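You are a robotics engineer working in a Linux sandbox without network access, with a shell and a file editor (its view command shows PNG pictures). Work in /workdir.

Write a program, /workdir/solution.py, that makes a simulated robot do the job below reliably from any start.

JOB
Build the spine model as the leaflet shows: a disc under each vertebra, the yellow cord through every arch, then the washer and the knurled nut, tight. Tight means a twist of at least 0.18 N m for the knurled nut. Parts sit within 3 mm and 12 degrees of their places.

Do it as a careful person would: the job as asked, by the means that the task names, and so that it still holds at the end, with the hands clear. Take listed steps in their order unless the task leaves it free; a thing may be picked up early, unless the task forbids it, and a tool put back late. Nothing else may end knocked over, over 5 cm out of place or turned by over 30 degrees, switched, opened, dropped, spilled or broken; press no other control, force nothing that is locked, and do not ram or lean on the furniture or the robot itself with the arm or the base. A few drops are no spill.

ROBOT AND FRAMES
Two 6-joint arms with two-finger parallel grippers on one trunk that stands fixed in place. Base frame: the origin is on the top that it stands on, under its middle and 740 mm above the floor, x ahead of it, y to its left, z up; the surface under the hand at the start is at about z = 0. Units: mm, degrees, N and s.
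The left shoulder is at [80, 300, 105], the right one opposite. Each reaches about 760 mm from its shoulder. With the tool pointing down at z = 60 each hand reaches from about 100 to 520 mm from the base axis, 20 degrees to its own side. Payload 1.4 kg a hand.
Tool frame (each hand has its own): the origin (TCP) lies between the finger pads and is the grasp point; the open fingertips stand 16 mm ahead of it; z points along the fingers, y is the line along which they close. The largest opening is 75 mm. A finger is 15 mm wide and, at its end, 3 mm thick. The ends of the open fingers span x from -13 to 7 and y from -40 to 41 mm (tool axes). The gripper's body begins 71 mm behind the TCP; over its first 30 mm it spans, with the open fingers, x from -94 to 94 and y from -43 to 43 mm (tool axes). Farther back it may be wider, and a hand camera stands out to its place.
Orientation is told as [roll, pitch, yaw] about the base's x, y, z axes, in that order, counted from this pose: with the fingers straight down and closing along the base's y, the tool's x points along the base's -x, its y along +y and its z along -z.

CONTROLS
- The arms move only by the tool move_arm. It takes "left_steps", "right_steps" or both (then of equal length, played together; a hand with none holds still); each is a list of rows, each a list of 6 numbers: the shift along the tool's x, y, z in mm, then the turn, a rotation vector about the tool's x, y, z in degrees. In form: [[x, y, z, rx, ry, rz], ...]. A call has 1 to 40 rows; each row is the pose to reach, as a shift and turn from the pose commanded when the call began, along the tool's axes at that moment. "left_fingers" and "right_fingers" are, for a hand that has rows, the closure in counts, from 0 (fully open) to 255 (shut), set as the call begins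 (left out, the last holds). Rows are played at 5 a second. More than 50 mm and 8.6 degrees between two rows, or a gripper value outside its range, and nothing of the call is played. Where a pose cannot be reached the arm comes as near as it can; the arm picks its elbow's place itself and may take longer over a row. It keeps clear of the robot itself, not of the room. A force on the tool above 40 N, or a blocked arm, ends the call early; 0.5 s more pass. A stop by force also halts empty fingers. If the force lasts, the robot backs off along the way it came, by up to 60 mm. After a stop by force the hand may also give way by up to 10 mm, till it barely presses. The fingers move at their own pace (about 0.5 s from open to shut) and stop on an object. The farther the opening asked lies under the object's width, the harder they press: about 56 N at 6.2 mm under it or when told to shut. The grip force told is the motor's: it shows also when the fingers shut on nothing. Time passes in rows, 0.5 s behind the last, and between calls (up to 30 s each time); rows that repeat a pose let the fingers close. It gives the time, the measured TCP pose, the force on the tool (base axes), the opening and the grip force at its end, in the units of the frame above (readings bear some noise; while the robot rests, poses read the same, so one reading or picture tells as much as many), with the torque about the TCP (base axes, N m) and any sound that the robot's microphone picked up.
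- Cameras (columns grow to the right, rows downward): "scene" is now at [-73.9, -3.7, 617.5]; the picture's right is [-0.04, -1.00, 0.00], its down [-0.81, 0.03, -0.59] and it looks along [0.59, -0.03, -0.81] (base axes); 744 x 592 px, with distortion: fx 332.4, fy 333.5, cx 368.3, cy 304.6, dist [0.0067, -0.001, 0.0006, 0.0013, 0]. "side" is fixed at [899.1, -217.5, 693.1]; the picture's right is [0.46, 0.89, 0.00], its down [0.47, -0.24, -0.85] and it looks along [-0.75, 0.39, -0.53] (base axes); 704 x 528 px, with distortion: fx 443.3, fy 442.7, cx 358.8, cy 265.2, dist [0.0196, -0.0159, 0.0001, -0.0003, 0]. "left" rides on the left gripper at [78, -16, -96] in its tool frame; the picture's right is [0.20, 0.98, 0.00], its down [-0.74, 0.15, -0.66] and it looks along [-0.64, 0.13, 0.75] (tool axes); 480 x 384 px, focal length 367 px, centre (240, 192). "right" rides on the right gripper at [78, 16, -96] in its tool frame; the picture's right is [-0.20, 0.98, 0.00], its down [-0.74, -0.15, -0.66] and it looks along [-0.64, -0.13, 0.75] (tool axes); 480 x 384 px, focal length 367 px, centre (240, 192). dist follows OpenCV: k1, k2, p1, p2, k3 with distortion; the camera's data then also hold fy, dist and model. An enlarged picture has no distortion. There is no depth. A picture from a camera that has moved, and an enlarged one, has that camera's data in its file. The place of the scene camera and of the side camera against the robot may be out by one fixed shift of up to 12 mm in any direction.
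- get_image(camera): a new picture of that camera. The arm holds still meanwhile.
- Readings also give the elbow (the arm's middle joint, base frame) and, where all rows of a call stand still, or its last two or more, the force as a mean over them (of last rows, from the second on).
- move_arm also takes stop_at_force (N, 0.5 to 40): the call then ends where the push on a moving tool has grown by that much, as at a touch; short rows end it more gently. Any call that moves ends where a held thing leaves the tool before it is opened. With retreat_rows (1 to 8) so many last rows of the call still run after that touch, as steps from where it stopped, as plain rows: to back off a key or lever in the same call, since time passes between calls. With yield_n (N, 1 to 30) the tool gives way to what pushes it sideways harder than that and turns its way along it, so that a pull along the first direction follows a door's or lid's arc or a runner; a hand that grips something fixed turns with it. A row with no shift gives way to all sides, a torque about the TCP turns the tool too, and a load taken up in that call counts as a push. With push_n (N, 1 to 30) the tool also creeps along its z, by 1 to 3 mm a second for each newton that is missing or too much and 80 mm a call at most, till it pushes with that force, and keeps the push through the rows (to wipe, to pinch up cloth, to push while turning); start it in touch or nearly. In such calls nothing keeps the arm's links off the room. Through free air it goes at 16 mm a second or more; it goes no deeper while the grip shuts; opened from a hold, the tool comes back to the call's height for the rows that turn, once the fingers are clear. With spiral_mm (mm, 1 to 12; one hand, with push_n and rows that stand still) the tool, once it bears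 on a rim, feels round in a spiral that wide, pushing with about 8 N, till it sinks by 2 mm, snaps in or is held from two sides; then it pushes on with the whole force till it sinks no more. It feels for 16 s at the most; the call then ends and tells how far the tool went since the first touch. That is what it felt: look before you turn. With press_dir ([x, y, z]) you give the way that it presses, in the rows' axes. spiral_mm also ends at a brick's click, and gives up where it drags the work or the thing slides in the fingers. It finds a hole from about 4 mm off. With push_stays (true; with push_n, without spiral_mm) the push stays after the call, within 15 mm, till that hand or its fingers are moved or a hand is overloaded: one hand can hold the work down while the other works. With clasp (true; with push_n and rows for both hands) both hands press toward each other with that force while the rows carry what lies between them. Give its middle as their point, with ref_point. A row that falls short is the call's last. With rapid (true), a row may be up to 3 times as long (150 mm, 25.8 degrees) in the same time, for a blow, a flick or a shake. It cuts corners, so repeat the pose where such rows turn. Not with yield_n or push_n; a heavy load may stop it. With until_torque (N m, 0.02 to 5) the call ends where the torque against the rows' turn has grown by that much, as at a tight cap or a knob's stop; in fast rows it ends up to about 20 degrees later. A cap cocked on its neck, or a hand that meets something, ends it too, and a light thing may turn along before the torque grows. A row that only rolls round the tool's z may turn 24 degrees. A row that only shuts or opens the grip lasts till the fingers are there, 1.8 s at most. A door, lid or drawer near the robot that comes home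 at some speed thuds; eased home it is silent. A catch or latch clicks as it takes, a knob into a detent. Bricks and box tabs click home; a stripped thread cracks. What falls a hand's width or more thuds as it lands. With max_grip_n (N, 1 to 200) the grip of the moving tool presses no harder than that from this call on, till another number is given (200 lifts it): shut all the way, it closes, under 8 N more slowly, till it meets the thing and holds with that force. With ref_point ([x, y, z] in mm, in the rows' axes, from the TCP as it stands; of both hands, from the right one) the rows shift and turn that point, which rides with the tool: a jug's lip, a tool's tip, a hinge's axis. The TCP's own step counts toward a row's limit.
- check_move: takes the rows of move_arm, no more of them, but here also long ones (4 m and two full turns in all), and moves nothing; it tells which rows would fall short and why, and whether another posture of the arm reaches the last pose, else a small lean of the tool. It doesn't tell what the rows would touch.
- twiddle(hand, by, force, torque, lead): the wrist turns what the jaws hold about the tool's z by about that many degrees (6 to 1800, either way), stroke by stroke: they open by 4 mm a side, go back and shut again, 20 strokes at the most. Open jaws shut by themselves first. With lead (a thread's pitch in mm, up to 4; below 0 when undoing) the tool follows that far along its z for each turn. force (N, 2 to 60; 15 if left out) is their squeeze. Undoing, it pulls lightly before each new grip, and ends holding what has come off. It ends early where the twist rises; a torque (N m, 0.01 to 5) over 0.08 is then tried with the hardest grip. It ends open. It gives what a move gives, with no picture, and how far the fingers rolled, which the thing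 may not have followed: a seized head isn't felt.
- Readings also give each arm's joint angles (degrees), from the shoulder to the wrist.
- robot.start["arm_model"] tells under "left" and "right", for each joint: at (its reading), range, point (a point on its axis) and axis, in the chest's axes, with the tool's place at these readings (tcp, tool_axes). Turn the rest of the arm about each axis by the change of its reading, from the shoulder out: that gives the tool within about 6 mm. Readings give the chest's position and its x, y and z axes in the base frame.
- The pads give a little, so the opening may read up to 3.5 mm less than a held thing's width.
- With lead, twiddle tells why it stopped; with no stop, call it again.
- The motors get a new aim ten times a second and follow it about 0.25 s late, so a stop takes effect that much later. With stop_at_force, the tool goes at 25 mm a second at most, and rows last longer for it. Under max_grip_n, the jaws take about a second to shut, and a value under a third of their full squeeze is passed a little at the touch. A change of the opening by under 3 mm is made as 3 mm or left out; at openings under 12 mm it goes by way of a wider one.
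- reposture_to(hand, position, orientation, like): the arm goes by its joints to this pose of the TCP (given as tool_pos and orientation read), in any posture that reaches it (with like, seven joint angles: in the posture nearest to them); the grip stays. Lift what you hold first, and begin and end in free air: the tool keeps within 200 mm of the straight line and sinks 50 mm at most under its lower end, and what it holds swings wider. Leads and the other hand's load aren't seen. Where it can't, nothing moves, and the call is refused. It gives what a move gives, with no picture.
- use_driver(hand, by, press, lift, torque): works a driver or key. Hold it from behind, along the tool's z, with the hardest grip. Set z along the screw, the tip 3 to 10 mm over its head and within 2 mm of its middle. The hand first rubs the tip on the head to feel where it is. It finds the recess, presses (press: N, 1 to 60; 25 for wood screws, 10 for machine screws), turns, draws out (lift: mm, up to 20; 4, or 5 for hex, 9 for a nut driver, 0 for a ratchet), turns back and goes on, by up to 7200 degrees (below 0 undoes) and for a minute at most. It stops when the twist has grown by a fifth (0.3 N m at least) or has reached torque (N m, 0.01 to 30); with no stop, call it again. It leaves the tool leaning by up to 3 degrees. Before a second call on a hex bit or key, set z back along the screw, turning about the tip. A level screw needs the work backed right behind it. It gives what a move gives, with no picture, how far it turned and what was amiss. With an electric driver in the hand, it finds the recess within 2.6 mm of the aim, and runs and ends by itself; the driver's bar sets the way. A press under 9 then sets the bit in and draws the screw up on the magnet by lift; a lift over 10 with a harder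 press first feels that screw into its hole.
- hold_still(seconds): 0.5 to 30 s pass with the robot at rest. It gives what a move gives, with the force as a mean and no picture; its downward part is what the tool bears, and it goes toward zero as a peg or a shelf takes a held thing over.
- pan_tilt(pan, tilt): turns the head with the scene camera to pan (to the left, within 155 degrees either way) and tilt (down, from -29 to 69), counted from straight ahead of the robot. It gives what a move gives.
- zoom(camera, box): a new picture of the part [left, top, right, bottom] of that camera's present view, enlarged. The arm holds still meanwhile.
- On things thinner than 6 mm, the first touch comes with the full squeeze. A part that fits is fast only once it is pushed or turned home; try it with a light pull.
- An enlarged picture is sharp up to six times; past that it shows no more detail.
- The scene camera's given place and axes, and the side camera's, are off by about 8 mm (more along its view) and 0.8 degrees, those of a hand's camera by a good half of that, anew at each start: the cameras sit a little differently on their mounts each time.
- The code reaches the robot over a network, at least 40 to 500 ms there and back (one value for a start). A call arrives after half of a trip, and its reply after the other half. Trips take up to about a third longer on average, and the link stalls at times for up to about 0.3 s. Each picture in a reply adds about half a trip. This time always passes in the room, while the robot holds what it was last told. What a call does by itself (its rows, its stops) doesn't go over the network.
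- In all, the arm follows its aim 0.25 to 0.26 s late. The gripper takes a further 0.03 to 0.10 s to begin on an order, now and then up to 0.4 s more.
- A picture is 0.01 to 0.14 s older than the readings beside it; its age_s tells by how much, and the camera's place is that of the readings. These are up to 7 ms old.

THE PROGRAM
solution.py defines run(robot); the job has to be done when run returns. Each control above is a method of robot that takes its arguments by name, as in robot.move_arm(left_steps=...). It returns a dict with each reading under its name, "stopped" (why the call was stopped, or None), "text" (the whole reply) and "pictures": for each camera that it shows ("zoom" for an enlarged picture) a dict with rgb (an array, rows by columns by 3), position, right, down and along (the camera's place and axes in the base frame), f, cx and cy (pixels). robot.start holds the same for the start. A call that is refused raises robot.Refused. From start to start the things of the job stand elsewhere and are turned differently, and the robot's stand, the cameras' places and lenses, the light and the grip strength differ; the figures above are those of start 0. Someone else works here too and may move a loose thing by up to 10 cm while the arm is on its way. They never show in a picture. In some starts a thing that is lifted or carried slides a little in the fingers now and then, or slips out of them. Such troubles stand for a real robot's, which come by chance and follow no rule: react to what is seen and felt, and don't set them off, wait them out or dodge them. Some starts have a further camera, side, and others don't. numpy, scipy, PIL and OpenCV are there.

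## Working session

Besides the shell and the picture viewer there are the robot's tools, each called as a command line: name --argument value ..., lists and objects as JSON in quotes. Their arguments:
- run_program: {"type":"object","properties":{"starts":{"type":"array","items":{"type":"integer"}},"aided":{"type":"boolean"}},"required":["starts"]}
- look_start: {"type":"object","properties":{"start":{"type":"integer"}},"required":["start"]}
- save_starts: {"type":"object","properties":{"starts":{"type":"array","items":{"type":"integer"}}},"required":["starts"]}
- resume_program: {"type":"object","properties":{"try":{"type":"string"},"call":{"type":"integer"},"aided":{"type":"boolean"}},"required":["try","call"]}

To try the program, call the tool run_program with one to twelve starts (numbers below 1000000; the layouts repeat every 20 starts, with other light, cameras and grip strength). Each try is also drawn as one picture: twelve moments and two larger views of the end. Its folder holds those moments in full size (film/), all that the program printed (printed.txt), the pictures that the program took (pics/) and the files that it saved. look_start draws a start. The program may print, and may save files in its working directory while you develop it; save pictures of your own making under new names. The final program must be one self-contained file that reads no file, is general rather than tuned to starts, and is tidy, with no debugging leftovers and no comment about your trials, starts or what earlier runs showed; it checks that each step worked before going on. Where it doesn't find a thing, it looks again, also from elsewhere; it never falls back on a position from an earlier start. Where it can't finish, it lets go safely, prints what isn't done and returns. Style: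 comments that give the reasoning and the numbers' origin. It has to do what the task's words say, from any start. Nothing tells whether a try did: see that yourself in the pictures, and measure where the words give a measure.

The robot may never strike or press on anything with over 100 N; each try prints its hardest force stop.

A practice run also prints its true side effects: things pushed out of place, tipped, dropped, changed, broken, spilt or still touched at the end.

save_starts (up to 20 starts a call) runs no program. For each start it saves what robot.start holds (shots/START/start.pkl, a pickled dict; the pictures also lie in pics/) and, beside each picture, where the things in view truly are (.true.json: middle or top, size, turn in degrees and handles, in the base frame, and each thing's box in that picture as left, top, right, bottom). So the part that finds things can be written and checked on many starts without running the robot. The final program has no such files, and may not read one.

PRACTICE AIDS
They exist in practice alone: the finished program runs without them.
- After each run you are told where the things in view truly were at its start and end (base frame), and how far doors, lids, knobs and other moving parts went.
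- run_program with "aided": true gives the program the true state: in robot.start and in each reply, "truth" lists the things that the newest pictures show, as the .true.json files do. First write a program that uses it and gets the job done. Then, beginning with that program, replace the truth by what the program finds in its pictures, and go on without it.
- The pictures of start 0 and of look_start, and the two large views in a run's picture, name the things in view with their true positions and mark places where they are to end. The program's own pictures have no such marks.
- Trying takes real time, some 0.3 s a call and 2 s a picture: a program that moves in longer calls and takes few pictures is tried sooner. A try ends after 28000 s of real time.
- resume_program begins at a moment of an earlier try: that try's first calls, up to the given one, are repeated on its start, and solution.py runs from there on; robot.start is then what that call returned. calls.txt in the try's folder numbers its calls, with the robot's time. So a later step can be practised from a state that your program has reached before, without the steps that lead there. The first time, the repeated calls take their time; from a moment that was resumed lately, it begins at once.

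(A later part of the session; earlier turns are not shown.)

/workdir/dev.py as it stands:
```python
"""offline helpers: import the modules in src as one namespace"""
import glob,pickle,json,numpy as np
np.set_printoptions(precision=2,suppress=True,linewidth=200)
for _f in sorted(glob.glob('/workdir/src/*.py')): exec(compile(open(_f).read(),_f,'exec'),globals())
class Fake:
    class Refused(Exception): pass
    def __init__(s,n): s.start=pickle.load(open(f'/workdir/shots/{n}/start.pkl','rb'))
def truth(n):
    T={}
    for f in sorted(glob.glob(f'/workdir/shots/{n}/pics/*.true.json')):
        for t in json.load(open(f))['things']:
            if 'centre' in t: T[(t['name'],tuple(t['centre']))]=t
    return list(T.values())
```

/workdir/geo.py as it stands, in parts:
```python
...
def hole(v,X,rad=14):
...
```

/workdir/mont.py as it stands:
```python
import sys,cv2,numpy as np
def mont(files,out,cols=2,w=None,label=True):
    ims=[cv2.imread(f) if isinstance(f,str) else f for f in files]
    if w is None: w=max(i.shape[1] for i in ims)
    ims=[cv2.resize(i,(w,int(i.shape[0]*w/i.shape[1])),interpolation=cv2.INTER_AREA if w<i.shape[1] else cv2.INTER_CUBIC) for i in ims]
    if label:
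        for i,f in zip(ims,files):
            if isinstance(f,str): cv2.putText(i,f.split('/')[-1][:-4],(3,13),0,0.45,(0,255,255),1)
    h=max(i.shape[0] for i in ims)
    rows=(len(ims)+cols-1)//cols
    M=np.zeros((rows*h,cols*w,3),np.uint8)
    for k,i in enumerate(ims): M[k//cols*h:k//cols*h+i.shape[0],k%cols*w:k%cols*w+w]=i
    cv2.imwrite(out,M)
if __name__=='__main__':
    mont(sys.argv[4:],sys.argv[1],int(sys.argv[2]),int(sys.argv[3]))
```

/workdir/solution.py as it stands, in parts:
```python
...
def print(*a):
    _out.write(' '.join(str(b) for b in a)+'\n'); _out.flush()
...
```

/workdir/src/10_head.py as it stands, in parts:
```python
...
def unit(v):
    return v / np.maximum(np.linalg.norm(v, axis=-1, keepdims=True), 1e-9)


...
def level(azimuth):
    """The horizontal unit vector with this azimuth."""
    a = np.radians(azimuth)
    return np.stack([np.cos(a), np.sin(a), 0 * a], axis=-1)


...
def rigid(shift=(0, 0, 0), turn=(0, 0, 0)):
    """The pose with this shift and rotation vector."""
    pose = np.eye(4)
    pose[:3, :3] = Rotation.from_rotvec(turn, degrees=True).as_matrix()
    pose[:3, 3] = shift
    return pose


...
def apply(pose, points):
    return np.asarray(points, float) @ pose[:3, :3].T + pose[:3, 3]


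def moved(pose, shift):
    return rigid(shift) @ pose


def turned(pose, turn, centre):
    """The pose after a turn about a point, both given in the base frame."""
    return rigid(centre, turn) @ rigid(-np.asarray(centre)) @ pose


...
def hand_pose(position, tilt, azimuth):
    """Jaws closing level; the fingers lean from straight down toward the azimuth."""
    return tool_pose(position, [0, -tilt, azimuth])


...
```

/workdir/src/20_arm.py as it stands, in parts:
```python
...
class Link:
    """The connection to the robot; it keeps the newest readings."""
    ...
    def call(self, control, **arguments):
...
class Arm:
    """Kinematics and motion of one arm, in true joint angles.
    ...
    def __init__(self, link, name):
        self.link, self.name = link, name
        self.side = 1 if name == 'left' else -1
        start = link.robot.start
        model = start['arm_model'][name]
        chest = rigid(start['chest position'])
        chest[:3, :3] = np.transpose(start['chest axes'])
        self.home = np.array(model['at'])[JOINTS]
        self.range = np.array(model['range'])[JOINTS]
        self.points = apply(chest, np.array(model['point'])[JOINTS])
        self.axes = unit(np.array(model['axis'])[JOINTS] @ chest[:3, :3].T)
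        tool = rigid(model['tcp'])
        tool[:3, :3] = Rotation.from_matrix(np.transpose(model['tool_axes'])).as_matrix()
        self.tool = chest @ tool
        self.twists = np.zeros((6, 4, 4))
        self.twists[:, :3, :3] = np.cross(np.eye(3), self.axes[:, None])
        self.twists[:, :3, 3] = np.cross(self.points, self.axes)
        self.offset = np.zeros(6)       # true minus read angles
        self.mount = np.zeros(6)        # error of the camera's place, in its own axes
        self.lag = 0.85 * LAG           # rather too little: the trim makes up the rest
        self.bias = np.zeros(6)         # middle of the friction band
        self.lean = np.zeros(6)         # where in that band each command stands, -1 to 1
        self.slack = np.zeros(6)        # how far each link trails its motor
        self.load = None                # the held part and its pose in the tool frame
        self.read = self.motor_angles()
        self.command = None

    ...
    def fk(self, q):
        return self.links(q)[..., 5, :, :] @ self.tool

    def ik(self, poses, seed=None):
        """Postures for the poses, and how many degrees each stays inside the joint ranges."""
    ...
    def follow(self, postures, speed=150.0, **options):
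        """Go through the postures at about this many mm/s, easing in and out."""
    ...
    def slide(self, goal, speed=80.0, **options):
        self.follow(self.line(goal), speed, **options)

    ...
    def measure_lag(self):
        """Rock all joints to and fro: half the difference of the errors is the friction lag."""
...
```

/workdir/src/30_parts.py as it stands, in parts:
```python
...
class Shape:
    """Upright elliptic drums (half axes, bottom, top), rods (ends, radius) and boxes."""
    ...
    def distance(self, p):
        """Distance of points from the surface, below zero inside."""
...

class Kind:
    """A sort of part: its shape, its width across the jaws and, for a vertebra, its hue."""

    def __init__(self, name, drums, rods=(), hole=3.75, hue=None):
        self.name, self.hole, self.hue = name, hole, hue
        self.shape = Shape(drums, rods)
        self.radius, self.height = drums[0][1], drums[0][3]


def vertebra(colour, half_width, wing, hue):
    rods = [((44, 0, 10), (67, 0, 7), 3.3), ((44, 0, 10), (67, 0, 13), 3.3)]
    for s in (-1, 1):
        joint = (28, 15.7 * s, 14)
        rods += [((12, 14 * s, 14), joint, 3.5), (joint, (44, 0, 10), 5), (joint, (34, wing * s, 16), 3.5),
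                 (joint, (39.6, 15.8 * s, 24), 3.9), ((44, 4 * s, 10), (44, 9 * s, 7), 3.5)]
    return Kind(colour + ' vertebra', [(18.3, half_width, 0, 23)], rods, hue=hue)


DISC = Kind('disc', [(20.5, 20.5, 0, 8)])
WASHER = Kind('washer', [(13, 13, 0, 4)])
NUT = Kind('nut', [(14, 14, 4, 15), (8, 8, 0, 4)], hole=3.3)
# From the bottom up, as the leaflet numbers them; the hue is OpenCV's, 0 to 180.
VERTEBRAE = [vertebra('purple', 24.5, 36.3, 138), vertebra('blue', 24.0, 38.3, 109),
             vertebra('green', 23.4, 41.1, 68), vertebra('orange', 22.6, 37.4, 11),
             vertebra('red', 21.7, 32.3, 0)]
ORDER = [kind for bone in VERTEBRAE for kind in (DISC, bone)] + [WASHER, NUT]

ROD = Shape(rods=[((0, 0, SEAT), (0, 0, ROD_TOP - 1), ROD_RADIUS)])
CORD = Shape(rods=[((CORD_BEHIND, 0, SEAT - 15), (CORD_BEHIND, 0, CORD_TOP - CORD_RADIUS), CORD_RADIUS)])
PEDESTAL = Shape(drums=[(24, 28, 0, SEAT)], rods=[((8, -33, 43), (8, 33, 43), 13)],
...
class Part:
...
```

```bash
cd /workdir/src && python3 - <<'E'
import re
s=open('30_parts.py').read()
a=s.index('class Kind:'); b=s.index('# From the bottom up')
s=s[:a]+'''class Kind:
    """A sort of part. Its body is made of convex pieces, each a list of rings (inset, z)."""

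    def __init__(self, name, half_axes, pieces, tone, rods=(), hole=3.75, hue=None):
        self.name, self.half_axes, self.pieces = name, np.array(half_axes), pieces
        self.tone, self.hole, self.hue = np.array(tone, np.float32), hole, hue
        self.radius, self.height = half_axes[1], pieces[-1][-1][1]
        self.shape = Shape([(*(self.half_axes - min(rings)[0]), rings[0][1], rings[-1][1]) for rings in pieces], rods)


def hue_tone(hue):
    """Weights of the log colour channels under which this hue stands out."""
    return 0.8 * np.cos(np.radians(2 * hue - np.array([0, 120, 240])))


def vertebra(colour, half_width, wing, hue):
    rods = [((44, 0, 10), (67, 0, 7), 3.3), ((44, 0, 10), (67, 0, 13), 3.3)]
    for s in (-1, 1):
        joint = (28, 15.7 * s, 14)
        rods += [((12, 14 * s, 14), joint, 3.5), (joint, (44, 0, 10), 5), (joint, (34, wing * s, 16), 3.5),
                 (joint, (39.6, 15.8 * s, 24), 3.9), ((44, 4 * s, 10), (44, 9 * s, 7), 3.5)]
    body = [[(1, 0), (0, 1.5), (2.5, 11.5)], [(2.5, 11.5), (0, 21.5), (1, 23)]]
    return Kind(colour + ' vertebra', (18.3, half_width), body, hue_tone(hue), rods, hue=hue)


DISC = Kind('disc', (20.5, 20.5), [[(2, 0), (0.5, 2), (0, 4), (0.5, 6), (2, 8)]], (0.6, 0.2, 0.2))
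WASHER = Kind('washer', (13, 13), [[(0, 0), (0, 4)]], (0, 0, 0))
NUT = Kind('nut', (14, 14), [[(6, 0), (6, 4)], [(0, 4), (0, 15)]], (-0.33, -0.33, -0.33), hole=3.3)
'''+s[b:]
open('30_parts.py','w').write(s)
s=open('20_arm.py').read()
s=s.replace("        self.mount = np.zeros(6)        # error of the camera's place, in its own axes\n","")
open('20_arm.py','w').write(s)
E
cat > 50_vision.py <<'E'

# ------------------------------------------------------------------ seeing

def picture_pose(picture):
    pose = rigid(picture['position'])
    pose[:3, :3] = Rotation.from_matrix(np.c_[picture['right'], picture['down'], picture['along']]).as_matrix()
    return pose


class Camera:
    """The scene camera or, with an arm, a hand's camera."""

    def __init__(self, link, name, arm=None):
        self.link, self.name, self.arm = link, name, arm
        picture = link.robot.start['pictures'][name]
        self.size = np.array(picture['rgb'].shape[1::-1])
        self.f, self.middle = picture['f'], np.array([picture['cx'], picture['cy']])
        self.given = self.carried(picture)
        self.mount = np.zeros(6)        # error of the given place, in the camera's own axes

    def carried(self, picture):
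        """The picture's given pose against what carries the camera."""
        carrier = self.arm.fk(self.arm.read) if self.arm else np.eye(4)
        return np.linalg.inv(carrier) @ picture_pose(picture)

    @property
    def local(self):
        return self.given @ rigid(self.mount[:3], self.mount[3:])

    @property
    def pose(self):
        return self.arm.pose @ self.local if self.arm else self.local

    def look(self, point=None, half=None):
        """A whole picture, or one enlarged to show this many mm round a point."""
        if point is None:
            return View(self, self.link.call('get_image', camera=self.name)['pictures'][self.name])
        seen = apply(np.linalg.inv(self.pose), point)
        # Enlarging more than six times shows nothing new.
        share = np.clip(2 * half * self.f * np.linalg.norm(seen) / seen[2] ** 2 / self.size[1], 1 / 6, 1)
        low = np.clip(self.middle + self.f * seen[:2] / seen[2] - share * self.size / 2, 0, (1 - share) * self.size)
        box = [int(v) for v in (*low, *(low + share * self.size))]
        return View(self, self.link.call('zoom', camera=self.name, box=box)['pictures']['zoom'])


class View:
    """A picture. Its pose is worked out anew each time, so it follows the calibration."""

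    def __init__(self, camera, picture):
        self.camera, self.rgb, self.f = camera, np.asarray(picture['rgb'], np.uint8), picture['f']
        self.middle = np.array([picture['cx'], picture['cy']]) - 0.5    # given for pixel corners
        self.given = camera.carried(picture)
        self.angles = camera.arm.q - camera.arm.offset if camera.arm else None

    @property
    def local(self):
        return self.given @ rigid(self.camera.mount[:3], self.camera.mount[3:])

    @property
    def pose(self):
        arm = self.camera.arm
        return arm.fk(self.angles + arm.offset) @ self.local if arm else self.local

    def pixels(self, points):
        seen = apply(np.linalg.inv(self.pose), points)
        return self.middle + self.f * seen[..., :2] / np.maximum(seen[..., 2:], 1)

    def border(self, points):
        """How many pixels inside the picture the points lie."""
        at = self.pixels(points)
        return np.minimum(at, np.array(self.rgb.shape[1::-1]) - 1 - at).min(axis=-1)

    def colours(self, points):
        """The picture resampled at a grid of points."""
        at = self.pixels(points).astype(np.float32)
        stride = np.median(np.linalg.norm(np.diff(at, axis=1), axis=2))
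        rgb = cv2.GaussianBlur(self.rgb, (0, 0), min(stride, 20) / 2.5) if stride > 1.3 else self.rgb
        return cv2.remap(rgb, at[..., 0], at[..., 1], cv2.INTER_CUBIC, borderMode=cv2.BORDER_REPLICATE)


def on_level(eye, through, z):
    """Where the ray from the eye through a point reaches height z."""
    return eye + (through - eye) * (z - eye[2]) / (through[2] - eye[2])


class Patch:
    """An upright cut-out of a view round a point, measured in mm at that point's distance.

    Outlines are matched against the direction of its edges, whose strength is capped,
    so neither the light nor the background's contrast matters much.
    """

    def __init__(self, view, centre, half, scale, tone, screens=None):
        self.view, self.centre, self.scale = view, np.asarray(centre, float), scale
        self.eye = view.pose[:3, 3]
        self.depth = np.linalg.norm(self.centre - self.eye)
        along = unit(self.centre - self.eye)
        right = unit(np.cross(along, UP))
        self.axes = np.array([right, np.cross(along, right), along])
        self.half = int(half * scale)
        ticks = np.arange(-self.half, self.half + 1) / scale
        points = self.point(np.stack(np.meshgrid(ticks, ticks), axis=-1))
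        self.rgb = view.colours(points)
        self.shown = (view.border(points) > 2).astype(np.uint8)
        if screens is not None:
            for spot, radius, depth in zip(*self.circles(*screens)):
                if 10 < depth < self.depth and np.abs(spot).max() < half + radius + 5:
                    cv2.circle(self.shown, tuple(int(v) for v in spot * scale + self.half),
                               int((radius + 1.5 * self.depth / depth) * scale), 0, -1)
        smooth = cv2.GaussianBlur(np.log(self.rgb.astype(np.float32) + 12), (0, 0), 1.0)
        gx, gy = (cv2.Scharr(smooth, -1, k, 1 - k) / 32 for k in (1, 0))
        strength = np.sqrt((gx * gx + gy * gy).mean(axis=2)) + 1e-6
        grain = max(0.008, 3 * np.percentile(strength, 25))
        # Two layers hold an edge's direction without its sign, two the rise of the thing's own tone.
        plain = np.dstack([(gx * gx - gy * gy).mean(axis=2), 2 * (gx * gy).mean(axis=2)])
        rise = np.dstack([gx @ tone, gy @ tone])
        self.toned = np.any(tone)
        self.field = np.dstack([plain / (strength * (strength + grain))[..., None],
                                rise / (np.linalg.norm(rise, axis=2, keepdims=True) + 2 * grain)])
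        self.field = (self.field * self.shown[..., None]).astype(np.float32)

    def point(self, shift):
        return self.centre + shift @ self.axes[:2]

    def flat(self, points):
        seen = (points - self.eye) @ self.axes.T
        return seen[..., :2] * self.depth / np.maximum(seen[..., 2:], 1)

    def circles(self, centres, radii):
        depth = (centres - self.eye) @ self.axes[2]
        return self.flat(centres), radii * self.depth / np.maximum(depth, 1), depth

    def at(self, image, spots):
        index = np.clip(np.round(spots * self.scale).astype(int) + self.half, 0, 2 * self.half)
        return image[index[:, 1], index[:, 0]]

    def scores(self, outline, reach):
        """The outline's fit, 1 at best, for every shift up to reach (across, down) in mm.

        An outline has a row for each sample: x, y, outward normal, weight, and 1 if the
        thing's tone falls outward there.
        """
        half = self.half - np.round(np.broadcast_to(reach, 2) * self.scale).astype(int)
        spots = outline[:, :2] * self.scale + half
        keep = ((spots >= 0) & (spots < 2 * half)).all(axis=1)
        spots, (nx, ny, weight, edge) = spots[keep], outline[keep, 2:].T
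        signed = 0.5 * edge * self.toned
        values = np.c_[(1 - signed) * (nx * nx - ny * ny), (1 - signed) * 2 * nx * ny, -signed * nx, -signed * ny]
        template = np.zeros((2 * half[1] + 1, 2 * half[0] + 1, 4), np.float32)
        for corner in ((0, 0), (0, 1), (1, 0), (1, 1)):
            cell = spots.astype(int) + corner
            share = (1 - np.abs(spots - cell)).prod(axis=1) * weight / outline[:, 4].sum()
            np.add.at(template, (cell[:, 1], cell[:, 0]), values * share[:, None])
        return cv2.matchTemplate(self.field, template, cv2.TM_CCORR)

    def match(self, outline, reach):
        """The best fit and the shift that gives it."""
        scores = self.scores(outline, reach)
        row, column = np.unravel_index(np.argmax(scores), scores.shape)
        top = np.array([summit(scores[row], column), summit(scores[:, column], row)])
        return scores[row, column], (top - (np.array(scores.shape[::-1]) - 1) / 2) / self.scale

    def share_shown(self, outline, shift):
        return np.average(self.at(self.shown, outline[:, :2] + shift), weights=outline[:, 4])


def summit(values, index):
    """The top of the parabola through a maximum and its neighbours."""
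    if not 0 < index < len(values) - 1:
        return float(index)
    before, top, after = values[index - 1:index + 2]
    return index + 0.5 * (before - after) / min(before - 2 * top + after, -1e-9)


def samples(polygon, weight=1.0, edge=1.0):
    """Outline rows along a closed convex polygon, about one to the mm."""
    sides = np.roll(polygon, -1, axis=0) - polygon
    along = np.r_[0, np.cumsum(np.linalg.norm(sides, axis=1))]
    count = int(along[-1]) + 8
    at = (np.arange(count) + 0.5) * along[-1] / count
    k = np.searchsorted(along, at) - 1
    spots = polygon[k] + unit(sides[k]) * (at - along[k])[:, None]
    normals = unit(sides[k])[:, ::-1] * [1, -1]
    normals *= np.sign(((spots - polygon.mean(axis=0)) * normals).sum())
    return np.c_[spots, normals, np.full(count, weight * along[-1] / count), np.full(count, edge)]


CIRCLE = level(np.arange(0, 360, 7.5))


def silhouette(clouds):
    """The outline of the union of the convex hulls of some flat point clouds."""
    hulls = [cv2.convexHull(cloud.astype(np.float32))[:, 0].astype(float) for cloud in clouds]
    outline = np.vstack([samples(hull) for hull in hulls])
    low = outline[:, :2].min(axis=0) - 2
    filled = np.zeros(((outline[:, :2].max(axis=0) + 2 - low) * 4).astype(int)[::-1], np.uint8)
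    for hull in hulls:
        cv2.fillConvexPoly(filled, np.round((hull - low) * 4).astype(np.int32), 1)
    outside = np.round((outline[:, :2] + 0.5 * outline[:, 2:4] - low) * 4).astype(int)
    return outline[filled[outside[:, 1], outside[:, 0]] == 0]


def rod_clouds(patch, shape, pose):
    ends = [patch.circles(apply(pose, end.reshape(-1, 3)), shape.radii) for end in (shape.starts, shape.ends)]
    return list(np.hstack([spots[:, None] + radii[:, None, None] * CIRCLE[::2, :2] for spots, radii, _ in ends]))


def part_outline(patch, kind, pose):
    """A part's silhouette, the near rim of its top and the rim of its hole."""
    def ring(half_axes, z):
        return patch.flat(apply(pose, CIRCLE * [*half_axes, 0] + z * UP))

    clouds = [np.vstack([ring(kind.half_axes - inset, z) for inset, z in rings]) for rings in kind.pieces]
    outline = [silhouette(clouds + rod_clouds(patch, kind.shape, pose))]
    if -patch.axes[2] @ pose[:3, 2] > 0.15:
        rim = samples(ring(kind.half_axes - kind.pieces[-1][-1][0], kind.height), 0.5 if kind.hue is None else 0.2, 0)
        outline += [rim[rim[:, 2:4] @ (patch.axes[:2] @ pose[:3, 2]) < 0],
                    samples(ring([kind.hole] * 2, kind.height), 3.0, kind is DISC) * [1, 1, -1, -1, 1, 1]]
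    return np.vstack(outline)


def top_of(part):
    return apply(part.pose, part.kind.height * UP)


class Sighting:
    """The best match of a part in a view, among some turns about the top of its hole."""

    def __init__(self, view, part, reach, scale, turns=((0, 0, 0),), screens=None):
        kind, top = part.kind, top_of(part)
        extent = np.linalg.norm(np.maximum(-kind.shape.low, kind.shape.high) * [1, 0, 1]) + 6
        self.patch = Patch(view, top, extent + reach, scale, kind.tone, screens)
        poses = [turned(part.pose, turn, top) for turn in turns]
        outlines = [part_outline(self.patch, kind, pose) for pose in poses]
        matches = [self.patch.match(outline, reach) for outline in outlines]
        self.all = np.array([score for score, _ in matches])
        best = np.argmax(self.all)
        self.shift, self.outline = matches[best][1], outlines[best]
        self.shown = self.patch.share_shown(self.outline, self.shift)
        self.score = self.all[best] / max(self.shown, 0.5)
        self.top = self.patch.point(self.shift)
        self.part = Part(kind, moved(poses[best], self.top - top))

    def at_height(self, z):
        """The part slid along the line of sight until the top of its hole is at height z."""
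        return Part(self.part.kind, moved(self.part.pose, on_level(self.patch.eye, self.top, z) - self.top))

E
cd /workdir && cat > harness.py <<'E'

# ---- dev harness
import pickle as _pickle, time as _time, traceback as _tb
np.set_printoptions(precision=2, suppress=True, linewidth=220)
_out = open('out.txt', 'w')
_state = {'n': 0, 'clock': 0}
def log(*a):
    _out.write('[%d %.0fs] ' % (_state['n'], _state['clock']) + ' '.join('%.2f' % b if isinstance(b, (float, np.floating)) else str(b) for b in a) + '\n'); _out.flush()
class _Proxy:
    def __init__(s, robot):
        s.robot = robot; s.start = robot.start; s.Refused = robot.Refused
        s.file = open('replay.pkl', 'wb'); s.keep('start', {}, robot.start)
    def keep(s, name, kw, r):
        r = dict(r)
        r['pictures'] = {k: {**p, 'rgb': cv2.imencode('.jpg', p['rgb'], [cv2.IMWRITE_JPEG_QUALITY, 97, cv2.IMWRITE_JPEG_SAMPLING_FACTOR, cv2.IMWRITE_JPEG_SAMPLING_FACTOR_444])[1]} for k, p in (r.get('pictures') or {}).items()}
        _pickle.dump((name, kw, r), s.file); s.file.flush()
    def __getattr__(s, name):
        def f(**kw):
            try: r = getattr(s.robot, name)(**kw)
            except s.robot.Refused as e:
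                s.keep(name, kw, {'refused': str(e)}); raise
            _state['n'] += 1; _state['clock'] = r.get('clock', _state['clock']); s.keep(name, kw, r); return r
        return f
_run = run
def run(robot):
    t = _time.process_time()
    try: _run(_Proxy(robot))
    except Exception: log(_tb.format_exc()); print('CRASH')
    log('cpu', _time.process_time() - t)
E
cat > build.py <<'E'
"""python3 build.py [dev|final] [experiment.py]: join src/*.py into solution.py; lines with log( are dev only"""
import sys,glob,re
s=''.join(open(f).read() for f in sorted(glob.glob('/workdir/src/*.py')))
if sys.argv[1]=='final':
    s=''.join(l for l in s.splitlines(True) if not re.match(r'\s*(log|show)\(',l))
    s=s.rstrip()+'\n'
else:
    for f in sys.argv[2:]: s+='\n'+open(f).read()
    s+=open('/workdir/show.py').read()+open('/workdir/harness.py').read()
compile(s,'solution.py','exec'); open('/workdir/solution.py','w').write(s); print(len(s.splitlines()),'lines')
E
cat > show.py <<'E'

_shown=[]
def show(tag, patch, outline=None, shift=(0, 0), score=0):
    if isinstance(patch, Sighting): patch, outline, shift, score = patch.patch, patch.outline, patch.shift, patch.score
    k = 300 / patch.rgb.shape[0]
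    im = patch.rgb[:, :, ::-1].copy(); im[patch.shown == 0, 2] //= 2
    im = cv2.resize(im, (300, 300), interpolation=cv2.INTER_CUBIC if k > 1 else cv2.INTER_AREA)
    if outline is not None:
        for p in (((outline[::2, :2] + shift) * patch.scale + patch.half + .5) * k).astype(int):
            if 0 <= p.min() and p.max() < 300: im[p[1], p[0]] = (0, 255, 255) if im[p[1], p[0]].mean() < 150 else (0, 0, 255)
    cv2.putText(im, '%d %s %.2f (%.1f %.1f)' % (_state['n'], tag, score, *shift), (2, 12), 0, .42, (255, 0, 255), 1)
    with open(_state.get('shown', 'shown.pkl'), 'ab') as f: _pickle.dump((_state['n'], tag, cv2.imencode('.jpg', im, [cv2.IMWRITE_JPEG_QUALITY, 92])[1]), f)
E
cat > x1.py <<'E'
def run(robot):
    link=Link(robot); arms=[Arm(link,n) for n in ('left','right')]; scene=Camera(link,'scene'); cams=[Camera(link,a.name,a) for a in arms]
    for a in arms:
        a.slide(hand_pose(a.pose[:3,3]+[-20,0,70],25,0))
        goal=hand_pose(a.points[0]*[1,1,0]+230*level(a.side*55)+[0,0,260],45,a.side*55)
        a.follow([a.ik(goal)[0]]); log(a.q,a.pose[:3,3]-goal[:3,3],a.bias)
        a.measure_lag(); log('lag',a.lag/.9)
    for x,half in ((250,150),(520,150)):
        for y in (-240,20,280): scene.look([x,y,20],half)
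    scene.look([320,20,130],170)
E
python3 build.py dev x1.py
```

```text
823 lines
```

run_program --starts '[0,2,4,7,10,12,13,14]'

```text
start 0: the program ran to its end; ended at 26 s after 19 calls; force stops 0; side effects: none; picture: runs/010_start0/film.png
truly, at the start (base frame, mm): spine stand middle [293.0, 81.0, 129.0], turned -85.0 degrees; spinal disc middle [226.0, 195.0, 14.0], turned -85.0 degrees; purple vertebra middle [418.0, -161.0, 22.0], turned 91.0 degrees; spinal disc middle [321.0, 309.0, 14.0], turned -85.0 degrees; blue vertebra middle [357.0, 207.0, 22.0], turned -95.0 degrees; spinal disc middle [529.0, 340.0, 4.0], turned -108.0 degrees; green vertebra middle [256.0, -63.0, 22.0], turned -80.0 degrees; spinal disc middle [223.0, -161.0, 14.0], turned -85.0 degrees; orange vertebra middle [225.0, 284.0, 22.0], turned -93.0 degrees; spinal disc middle [316.0, -186.0, 14.0], turned -105.0 degrees; red vertebra middle [364.0, -38.0, 22.0], turned -91.0 degrees; thick washer middle [445.0, 237.0, 12.0], turned 64.0 degrees; knurled nut middle [425.0, 100.0, 18.0], turned -105.0 degrees; muscle stimulator middle [318.0, -301.0, 59.0], turned 4.0 degrees; green lead middle [453.0, -380.0, 13.0]; electrotherapy board middle [453.0, -383.0, 5.0], turned 4.0 degrees
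truly, at the end (base frame, mm): spine stand middle [293.0, 81.0, 129.0], turned -85.0 degrees; spinal disc middle [226.0, 195.0, 14.0], turned -85.0 degrees; purple vertebra middle [418.0, -161.0, 22.0], turned 91.0 degrees; spinal disc middle [321.0, 309.0, 14.0], turned -85.0 degrees; blue vertebra middle [357.0, 207.0, 22.0], turned -95.0 degrees; spinal disc middle [529.0, 340.0, 4.0], turned -108.0 degrees; green vertebra middle [256.0, -63.0, 22.0], turned -80.0 degrees; spinal disc middle [223.0, -161.0, 14.0], turned -85.0 degrees; orange vertebra middle [225.0, 284.0, 22.0], turned -93.0 degrees; spinal disc middle [316.0, -186.0, 14.0], turned -105.0 degrees; red vertebra middle [364.0, -38.0, 22.0], turned -91.0 degrees; thick washer middle [445.0, 237.0, 12.0], turned 64.0 degrees; knurled nut middle [425.0, 100.0, 18.0], turned -105.0 degrees; red plug middle [230.0, -488.0, 17.0], turned 94.0 degrees; blue plug middle [232.0, -518.0, 17.0], turned 96.0 degrees; black plug middle [228.0, -457.0, 17.0], turned 98.0 degrees

start 2: the program ran to its end; ended at 31 s after 19 calls; force stops 0; side effects: none; picture: runs/010_start2/film.png
truly, at the start (base frame, mm): spine stand middle [315.0, 14.0, 129.0], turned -88.0 degrees; spinal disc middle [253.0, 131.0, 14.0], turned -88.0 degrees; purple vertebra middle [433.0, -192.0, 22.0], turned -78.0 degrees; spinal disc middle [353.0, 241.0, 14.0], turned -88.0 degrees; blue vertebra middle [384.0, 137.0, 22.0], turned -98.0 degrees; spinal disc middle [469.0, 290.0, 13.0], turned 131.0 degrees; green vertebra middle [270.0, -128.0, 22.0], turned -83.0 degrees; spinal disc middle [233.0, -225.0, 14.0], turned -88.0 degrees; orange vertebra middle [267.0, 243.0, 22.0], turned 178.0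 degrees; spinal disc middle [293.0, -222.0, 14.0], turned 1.0 degrees; red vertebra middle [380.0, -108.0, 22.0], turned -94.0 degrees; thick washer middle [467.0, 180.0, 12.0], turned -17.0 degrees; knurled nut middle [482.0, -32.0, 18.0], turned -76.0 degrees; muscle stimulator middle [324.0, -351.0, 59.0], turned 2.0 degrees; electrotherapy board middle [457.0, -436.0, 5.0], turned 2.0 degrees; suction unit middle [583.0, -340.0, 59.0], turned 2.0 degrees
truly, at the end (base frame, mm): spine stand middle [315.0, 14.0, 129.0], turned -88.0 degrees; spinal disc middle [253.0, 131.0, 14.0], turned -88.0 degrees; purple vertebra middle [433.0, -192.0, 22.0], turned -78.0 degrees; spinal disc middle [353.0, 241.0, 14.0], turned -88.0 degrees; blue vertebra middle [384.0, 137.0, 22.0], turned -98.0 degrees; spinal disc middle [469.0, 290.0, 13.0], turned 131.0 degrees; green vertebra middle [270.0, -128.0, 22.0], turned -83.0 degrees; spinal disc middle [233.0, -225.0, 14.0], turned -88.0 degrees; orange vertebra middle [267.0, 243.0, 22.0], turned 178.0 degrees; spinal disc middle [293.0, -222.0, 14.0], turned 1.0 degrees; red vertebra middle [380.0, -108.0, 22.0], turned -94.0 degrees; thick washer middle [467.0, 180.0, 12.0], turned -17.0 degrees; knurled nut middle [482.0, -32.0, 18.0], turned -76.0 degrees; black plug middle [231.0, -505.0, 17.0], turned 96.0 degrees; red plug middle [233.0, -536.0, 17.0], turned 93.0 degrees; yellow plug middle [230.0, -475.0, 17.0], turned 93.0 degrees

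start 4: the program ran to its end; ended at 30 s after 19 calls; force stops 0; side effects: none; picture: runs/010_start4/film.png
truly, at the start (base frame, mm): spine stand middle [266.0, 10.0, 129.0], turned 97.0 degrees; spinal disc middle [258.0, 130.0, 14.0], turned 72.0 degrees; purple vertebra middle [456.0, -201.0, 22.0], turned -79.0 degrees; spinal disc middle [375.0, 265.0, 14.0], turned 116.0 degrees; blue vertebra middle [418.0, 129.0, 22.0], turned -99.0 degrees; spinal disc middle [454.0, 248.0, 14.0], turned -89.0 degrees; green vertebra middle [247.0, -144.0, 21.0], turned 90.0 degrees; spinal disc middle [255.0, -228.0, 14.0], turned -89.0 degrees; orange vertebra middle [274.0, 260.0, 22.0], turned 1.0 degrees; spinal disc middle [345.0, -224.0, 14.0], turned -89.0 degrees; red vertebra middle [405.0, -116.0, 22.0], turned -95.0 degrees; thick washer middle [477.0, 84.0, 12.0], turned -89.0 degrees; knurled nut middle [507.0, -43.0, 18.0], turned -146.0 degrees; muscle stimulator middle [341.0, -357.0, 59.0], turned 1.0 degrees; green lead middle [472.0, -444.0, 13.0]; electrotherapy board middle [472.0, -446.0, 5.0], turned 1.0 degrees
truly, at the end (base frame, mm): spine stand middle [266.0, 10.0, 129.0], turned 97.0 degrees; spinal disc middle [258.0, 130.0, 14.0], turned 72.0 degrees; purple vertebra middle [456.0, -201.0, 22.0], turned -79.0 degrees; spinal disc middle [375.0, 265.0, 14.0], turned 116.0 degrees; blue vertebra middle [418.0, 129.0, 22.0], turned -99.0 degrees; spinal disc middle [454.0, 248.0, 14.0], turned -89.0 degrees; green vertebra middle [247.0, -144.0, 21.0], turned 90.0 degrees; spinal disc middle [255.0, -228.0, 14.0], turned -89.0 degrees; orange vertebra middle [274.0, 260.0, 22.0], turned 1.0 degrees; spinal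 disc middle [345.0, -224.0, 14.0], turned -89.0 degrees; red vertebra middle [405.0, -116.0, 22.0], turned -95.0 degrees; thick washer middle [477.0, 84.0, 12.0], turned -89.0 degrees; knurled nut middle [507.0, -43.0, 18.0], turned -146.0 degrees; black plug middle [244.0, -508.0, 17.0], turned 94.0 degrees; yellow plug middle [244.0, -477.0, 17.0], turned 91.0 degrees; red plug middle [244.0, -539.0, 17.0], turned 91.0 degrees

start 7: the program ran to its end; ended at 29 s after 19 calls; force stops 0; side effects: none; picture: runs/010_start7/film.png
truly, at the start (base frame, mm): spine stand middle [323.0, 6.0, 129.0], turned -89.0 degrees; spinal disc middle [264.0, 125.0, 14.0], turned -89.0 degrees; purple vertebra middle [436.0, -202.0, 22.0], turned -79.0 degrees; spinal disc middle [367.0, 232.0, 14.0], turned -89.0 degrees; blue vertebra middle [395.0, 128.0, 22.0], turned -99.0 degrees; spinal disc middle [496.0, 272.0, 11.0], turned 47.0 degrees; green vertebra middle [275.0, -134.0, 22.0], turned -84.0 degrees; spinal disc middle [247.0, -261.0, 14.0], turned 175.0 degrees; orange vertebra middle [268.0, 214.0, 22.0], turned -97.0 degrees; spinal disc middle [326.0, -255.0, 14.0], turned 58.0 degrees; red vertebra middle [385.0, -117.0, 22.0], turned -95.0 degrees; thick washer middle [485.0, 199.0, 12.0], turned 174.0 degrees; knurled nut middle [467.0, 0.0, 18.0], turned 130.0 degrees; muscle stimulator middle [327.0, -372.0, 59.0], turned 1.0 degrees; blue shorts middle [522.0, 438.0, 33.0], its own corners (two of the hem, then the upper outer ends) [[573.0, 431.0, 1.0], [564.0, 550.0, 1.0], [455.0, 560.0, 5.0], [433.0, 410.0, 3.0]], the middle of its top edge [502.0, 516.0, 1.0], 19% lying open; electrotherapy board middle [459.0, -458.0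, 5.0], turned 1.0 degrees
truly, at the end (base frame, mm): spine stand middle [323.0, 6.0, 129.0], turned -89.0 degrees; spinal disc middle [264.0, 125.0, 14.0], turned -89.0 degrees; purple vertebra middle [436.0, -202.0, 22.0], turned -79.0 degrees; spinal disc middle [367.0, 232.0, 14.0], turned -89.0 degrees; blue vertebra middle [395.0, 128.0, 22.0], turned -99.0 degrees; spinal disc middle [496.0, 272.0, 11.0], turned 47.0 degrees; green vertebra middle [275.0, -134.0, 22.0], turned -84.0 degrees; spinal disc middle [247.0, -261.0, 14.0], turned 175.0 degrees; orange vertebra middle [268.0, 214.0, 22.0], turned -97.0 degrees; spinal disc middle [326.0, -255.0, 14.0], turned 58.0 degrees; red vertebra middle [385.0, -117.0, 22.0], turned -95.0 degrees; thick washer middle [485.0, 199.0, 12.0], turned 174.0 degrees; knurled nut middle [467.0, 0.0, 18.0], turned 130.0 degrees; yellow plug middle [231.0, -493.0, 17.0], turned 92.0 degrees; black plug middle [232.0, -524.0, 17.0], turned 95.0 degrees; green plug middle [230.0, -462.0, 17.0], turned 92.0 degrees

start 10: the program ran to its end; ended at 30 s after 19 calls; force stops 0; side effects: none; picture: runs/010_start10/film.png
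truly, at the start (base frame, mm): spine stand middle [330.0, -18.0, 129.0], turned -93.0 degrees; spinal disc middle [291.0, 115.0, 14.0], turned -76.0 degrees; purple vertebra middle [427.0, -234.0, 22.0], turned -83.0 degrees; spinal disc middle [393.0, 222.0, 14.0], turned -131.0 degrees; blue vertebra middle [412.0, 98.0, 22.0], turned -103.0 degrees; spinal disc middle [488.0, 207.0, 14.0], turned -158.0 degrees; green vertebra middle [272.0, -154.0, 22.0], turned -88.0 degrees; spinal disc middle [252.0, -250.0, 14.0], turned -161.0 degrees; orange vertebra middle [259.0, 249.0, 24.0], turned 173.0 degrees; spinal disc middle [328.0, -286.0, 14.0], turned -70.0 degrees; red vertebra middle [383.0, -146.0, 22.0], turned -99.0 degrees; thick washer middle [554.0, 217.0, 2.0], turned 56.0 degrees; knurled nut middle [487.0, -77.0, 18.0], turned -70.0 degrees; muscle stimulator middle [302.0, -382.0, 59.0], turned -3.0 degrees; suction unit middle [562.0, -397.0, 59.0], turned -3.0 degrees; green lead middle [427.0, -477.0, 13.0]
truly, at the end (base frame, mm): spine stand middle [330.0, -18.0, 129.0], turned -93.0 degrees; spinal disc middle [291.0, 115.0, 14.0], turned -76.0 degrees; purple vertebra middle [427.0, -234.0, 22.0], turned -83.0 degrees; spinal disc middle [393.0, 222.0, 14.0], turned -131.0 degrees; blue vertebra middle [412.0, 98.0, 22.0], turned -103.0 degrees; spinal disc middle [488.0, 207.0, 14.0], turned -158.0 degrees; green vertebra middle [272.0, -154.0, 22.0], turned -88.0 degrees; spinal disc middle [252.0, -250.0, 14.0], turned -161.0 degrees; orange vertebra middle [259.0, 249.0, 24.0], turned 173.0 degrees; spinal disc middle [328.0, -286.0, 14.0], turned -70.0 degrees; red vertebra middle [383.0, -146.0, 22.0], turned -99.0 degrees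; thick washer middle [554.0, 217.0, 2.0], turned 56.0 degrees; knurled nut middle [487.0, -77.0, 18.0], turned -70.0 degrees; yellow plug middle [197.0, -495.0, 17.0], turned 87.0 degrees; green plug middle [199.0, -464.0, 17.0], turned 87.0 degrees; black plug middle [195.0, -526.0, 17.0], turned 91.0 degrees

start 12: the program ran to its end; ended at 32 s after 19 calls; force stops 0; side effects: none; picture: runs/010_start12/film.png
truly, at the start (base frame, mm): spine stand middle [338.0, 45.0, 129.0], turned -84.0 degrees; spinal disc middle [254.0, 154.0, 14.0], turned 58.0 degrees; purple vertebra middle [468.0, -153.0, 22.0], turned -74.0 degrees; spinal disc middle [362.0, 273.0, 14.0], turned -84.0 degrees; blue vertebra middle [399.0, 172.0, 22.0], turned -94.0 degrees; spinal disc middle [484.0, 339.0, 9.0], turned -48.0 degrees; green vertebra middle [302.0, -100.0, 22.0], turned -79.0 degrees; spinal disc middle [271.0, -199.0, 14.0], turned -84.0 degrees; orange vertebra middle [265.0, 246.0, 22.0], turned -92.0 degrees; spinal disc middle [360.0, -186.0, 14.0], turned -84.0 degrees; red vertebra middle [410.0, -73.0, 22.0], turned -90.0 degrees; thick washer middle [462.0, 133.0, 12.0], turned -84.0 degrees; knurled nut middle [483.0, 84.0, 18.0], turned 162.0 degrees; muscle stimulator middle [369.0, -319.0, 59.0], turned 6.0 degrees; green lead middle [507.0, -393.0, 13.0]; electrotherapy board middle [508.0, -395.0, 5.0], turned 6.0 degrees
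truly, at the end (base frame, mm): spine stand middle [338.0, 45.0, 129.0], turned -84.0 degrees; spinal disc middle [254.0, 154.0, 14.0], turned 58.0 degrees; purple vertebra middle [468.0, -153.0, 22.0], turned -74.0 degrees; spinal disc middle [362.0, 273.0, 14.0], turned -84.0 degrees; blue vertebra middle [399.0, 172.0, 22.0], turned -94.0 degrees; spinal disc middle [484.0, 339.0, 9.0], turned -48.0 degrees; green vertebra middle [302.0, -100.0, 22.0], turned -79.0 degrees; spinal disc middle [271.0, -199.0, 14.0], turned -84.0 degrees; orange vertebra middle [265.0, 246.0, 22.0], turned -92.0 degrees; spinal disc middle [360.0, -186.0, 14.0], turned -84.0 degrees; red vertebra middle [410.0, -73.0, 22.0], turned -90.0 degrees; thick washer middle [462.0, 133.0, 12.0], turned -84.0 degrees; knurled nut middle [483.0, 84.0, 18.0], turned 162.0 degrees; red plug middle [290.0, -510.0, 17.0], turned 97.0 degrees; black plug middle [286.0, -479.0, 17.0], turned 100.0 degrees; blue plug middle [293.0, -540.0, 17.0], turned 98.0 degrees

start 13: the program ran to its end; ended at 32 s after 19 calls; force stops 0; side effects: none; picture: runs/010_start13/film.png
truly, at the start (base frame, mm): spine stand middle [345.0, 12.0, 129.0], turned -89.0 degrees; spinal disc middle [270.0, 113.0, 14.0], turned -82.0 degrees; purple vertebra middle [458.0, -196.0, 22.0], turned -79.0 degrees; spinal disc middle [367.0, 285.0, 13.0], turned 69.0 degrees; blue vertebra middle [417.0, 134.0, 22.0], turned -99.0 degrees; spinal disc middle [624.0, 286.0, 4.0], turned 112.0 degrees; green vertebra middle [297.0, -128.0, 22.0], turned -84.0 degrees; spinal disc middle [286.0, -225.0, 14.0], turned -21.0 degrees; orange vertebra middle [269.0, 253.0, 22.0], turned -147.0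 degrees; spinal disc middle [361.0, -256.0, 14.0], turned 76.0 degrees; red vertebra middle [407.0, -112.0, 22.0], turned -95.0 degrees; thick washer middle [477.0, 89.0, 12.0], turned -89.0 degrees; knurled nut middle [500.0, -60.0, 18.0], turned 157.0 degrees; muscle stimulator middle [344.0, -353.0, 59.0], turned 1.0 degrees; green lead middle [476.0, -439.0, 13.0]; electrotherapy board middle [476.0, -441.0, 5.0], turned 1.0 degrees
truly, at the end (base frame, mm): spine stand middle [345.0, 12.0, 129.0], turned -89.0 degrees; spinal disc middle [270.0, 113.0, 14.0], turned -82.0 degrees; purple vertebra middle [458.0, -196.0, 22.0], turned -79.0 degrees; spinal disc middle [367.0, 285.0, 13.0], turned 69.0 degrees; blue vertebra middle [417.0, 134.0, 22.0], turned -99.0 degrees; spinal disc middle [624.0, 286.0, 4.0], turned 112.0 degrees; green vertebra middle [297.0, -128.0, 22.0], turned -84.0 degrees; spinal disc middle [286.0, -225.0, 14.0], turned -21.0 degrees; orange vertebra middle [269.0, 253.0, 22.0], turned -147.0 degrees; spinal disc middle [361.0, -256.0, 14.0], turned 76.0 degrees; red vertebra middle [407.0, -112.0, 22.0], turned -95.0 degrees; thick washer middle [477.0, 89.0, 12.0], turned -89.0 degrees; knurled nut middle [500.0, -60.0, 18.0], turned 157.0 degrees; black plug middle [248.0, -505.0, 17.0], turned 95.0 degrees; yellow plug middle [248.0, -474.0, 17.0], turned 91.0 degrees; red plug middle [249.0, -536.0, 17.0], turned 92.0 degrees

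start 14: the program ran to its end; ended at 30 s after 19 calls; force stops 0; side effects: none; picture: runs/010_start14/film.png
truly, at the start (base frame, mm): spine stand middle [316.0, 11.0, 129.0], turned -90.0 degrees; spinal disc middle [265.0, 157.0, 14.0], turned 108.0 degrees; purple vertebra middle [425.0, -199.0, 22.0], turned -80.0 degrees; spinal disc middle [354.0, 272.0, 14.0], turned -48.0 degrees; blue vertebra middle [390.0, 132.0, 22.0], turned -100.0 degrees; spinal disc middle [448.0, 249.0, 14.0], turned -122.0 degrees; green vertebra middle [265.0, -128.0, 22.0], turned -85.0 degrees; spinal disc middle [219.0, -236.0, 14.0], turned 170.0 degrees; orange vertebra middle [246.0, 298.0, 17.0], turned -54.0 degrees; spinal disc middle [313.0, -221.0, 14.0], turned -90.0 degrees; red vertebra middle [375.0, -114.0, 22.0], turned -96.0 degrees; thick washer middle [496.0, 283.0, 2.0], turned 77.0 degrees; knurled nut middle [474.0, 12.0, 18.0], turned -23.0 degrees; muscle stimulator middle [308.0, -354.0, 59.0], turned 0.0 degrees; green lead middle [438.0, -442.0, 13.0]; electrotherapy board middle [438.0, -444.0, 5.0], turned 0.0 degrees
truly, at the end (base frame, mm): spine stand middle [316.0, 11.0, 129.0], turned -90.0 degrees; spinal disc middle [265.0, 157.0, 14.0], turned 108.0 degrees; purple vertebra middle [425.0, -199.0, 22.0], turned -80.0 degrees; spinal disc middle [354.0, 272.0, 14.0], turned -48.0 degrees; blue vertebra middle [390.0, 132.0, 22.0], turned -100.0 degrees; spinal disc middle [448.0, 249.0, 14.0], turned -122.0 degrees; green vertebra middle [265.0, -128.0, 22.0], turned -85.0 degrees; spinal disc middle [219.0, -236.0, 14.0], turned 170.0 degrees; orange vertebra middle [246.0, 298.0, 17.0], turned -54.0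 degrees; spinal disc middle [313.0, -221.0, 14.0], turned -90.0 degrees; red vertebra middle [375.0, -114.0, 22.0], turned -96.0 degrees; thick washer middle [496.0, 283.0, 2.0], turned 77.0 degrees; knurled nut middle [474.0, 12.0, 18.0], turned -23.0 degrees; black plug middle [209.0, -503.0, 17.0], turned 94.0 degrees; red plug middle [209.0, -535.0, 17.0], turned 90.0 degrees; yellow plug middle [209.0, -473.0, 17.0], turned 90.0 degrees
```

```bash
cd /workdir
cat >> dev.py <<'E'
import pickle as _pickle, os
from mont import mont
_state={'n':0,'clock':0,'shown':'/tmp/shown.pkl'}
exec(open('/workdir/show.py').read())
def log(*a): print('[%d]'%_state['n'],*['%.2f'%b if isinstance(b,(float,np.floating)) else b for b in a])
def stream(f):
    out=[]
    with open(f,'rb') as h:
        while True:
            try: out.append(pickle.load(h))
            except Exception: return out
def decode(r):
    r=dict(r); r['pictures']={k:{**p,'rgb':cv2.imdecode(p['rgb'],1)} for k,p in r['pictures'].items()}; return r
class End(BaseException): pass
class Replay:
    class Refused(Exception): pass
    def __init__(s,run):
        s.calls=stream(f'/workdir/runs/{run}/replay.pkl'); s.start=decode(s.calls[0][2]); s.i=0; _state['n']=0
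    def __getattr__(s,name):
        def f(**kw):
            s.i+=1
            if s.i>=len(s.calls) or s.calls[s.i][0]!=name: raise End(s.i,name)
            if 'refused' in s.calls[s.i][2]: raise s.Refused(s.calls[s.i][2]['refused'])
            _state['n']+=1; return decode(s.calls[s.i][2])
        return f
def fresh():
    if os.path.exists('/tmp/shown.pkl'): os.remove('/tmp/shown.pkl')
def sheet(f='/tmp/shown.pkl',sel=lambda n,t:True,cols=6,w=300,most=30):
    L=[cv2.imdecode(i,1) for n,t,i in stream(f) if sel(n,t)]; print(len(L),'shown'); mont(L[:most],'/tmp/a.png',cols,w)
E
grep -h lag runs/010*/out.txt | cut -c10-; head -3 runs/010_start0/out.txt; head -3 runs/010_start2/out.txt
cat > /tmp/f.py <<'E'
import sys,time; sys.path.insert(0,'/workdir')
from dev import *
ims=[]
for n in (0,2,4,7,10,12,13,14):
    R=Replay(f'010_start{n}'); L=Link(R); cam=Camera(L,'scene'); V=[View(cam,decode(c[2])['pictures']['zoom']) for c in R.calls if c[0]=='zoom'][:6]
    X,Y=np.meshgrid(np.arange(720,100,-1.),np.arange(460,-400,-1.),indexing='ij'); P=np.dstack([X,Y,0*X+14])
    b=np.array([v.border(P) for v in V]); im=np.take_along_axis(np.array([v.colours(P) for v in V]),b.argmax(0)[None,...,None],0)[0]; im[b.max(0)<0]=0
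    ims.append(im[:,:,::-1].copy())
mont(ims,'/tmp/a.png',3,600)
E
python3 /tmp/f.py
```

```text
ag [0.31 0.28 0.45 0.64 0.81 0.41]
lag [0.08 0.2  0.45 0.75 0.34 0.24]
ag [0.4  0.2  0.43 0.7  0.72 0.55]
lag [0.09 0.26 0.55 0.63 0.36 0.38]
ag [0.25 0.2  0.21 1.2  0.46 0.24]
lag [0.09 0.32 0.68 0.51 0.43 0.36]
ag [0.38 0.22 0.3  0.95 0.73 0.75]
lag [0.26 0.42 0.51 0.84 0.59 0.45]
ag [0.15 0.2  0.29 0.86 0.34 0.43]
lag [0.31 0.2  0.15 1.05 0.6  0.57]
ag [0.26 0.26 0.6  0.63 0.71 0.43]
lag [0.18 0.2  0.22 1.05 0.44 0.32]
ag [0.08 0.25 0.54 0.69 0.32 0.24]
lag [0.18 0.29 0.68 0.64 0.43 0.43]
ag [0.14 0.22 0.44 0.91 0.37 0.35]
lag [0.24 0.2  0.53 0.8  0.24 0.3 ]
[3 6s] [-54.93 -33.14 104.61  62.87  89.95  -0.86] [-0.18  0.18  1.18] [-0.03  0.12  0.02  0.16  0.19  0.5 ]
[6 12s] lag [0.31 0.28 0.45 0.64 0.81 0.41]
[9 19s] [-55.01 -33.31 104.56  63.    89.53  -0.78] [0.12 1.12 1.77] [-0.   -0.09  0.26  0.02  0.38  0.36]
[3 7s] [-55.12 -33.21 104.64  63.13  89.23  -1.28] [-0.08 -1.42  1.07] [ 0.13 -0.02  0.14 -0.03  0.73  0.97]
[6 14s] lag [0.26 0.26 0.6  0.63 0.71 0.43]
[9 21s] [-55.23 -33.48 104.91  62.93  89.61  -0.02] [-0.68  1.32  0.88] [ 0.4   0.28  0.13 -0.11  0.4   0.49]
```

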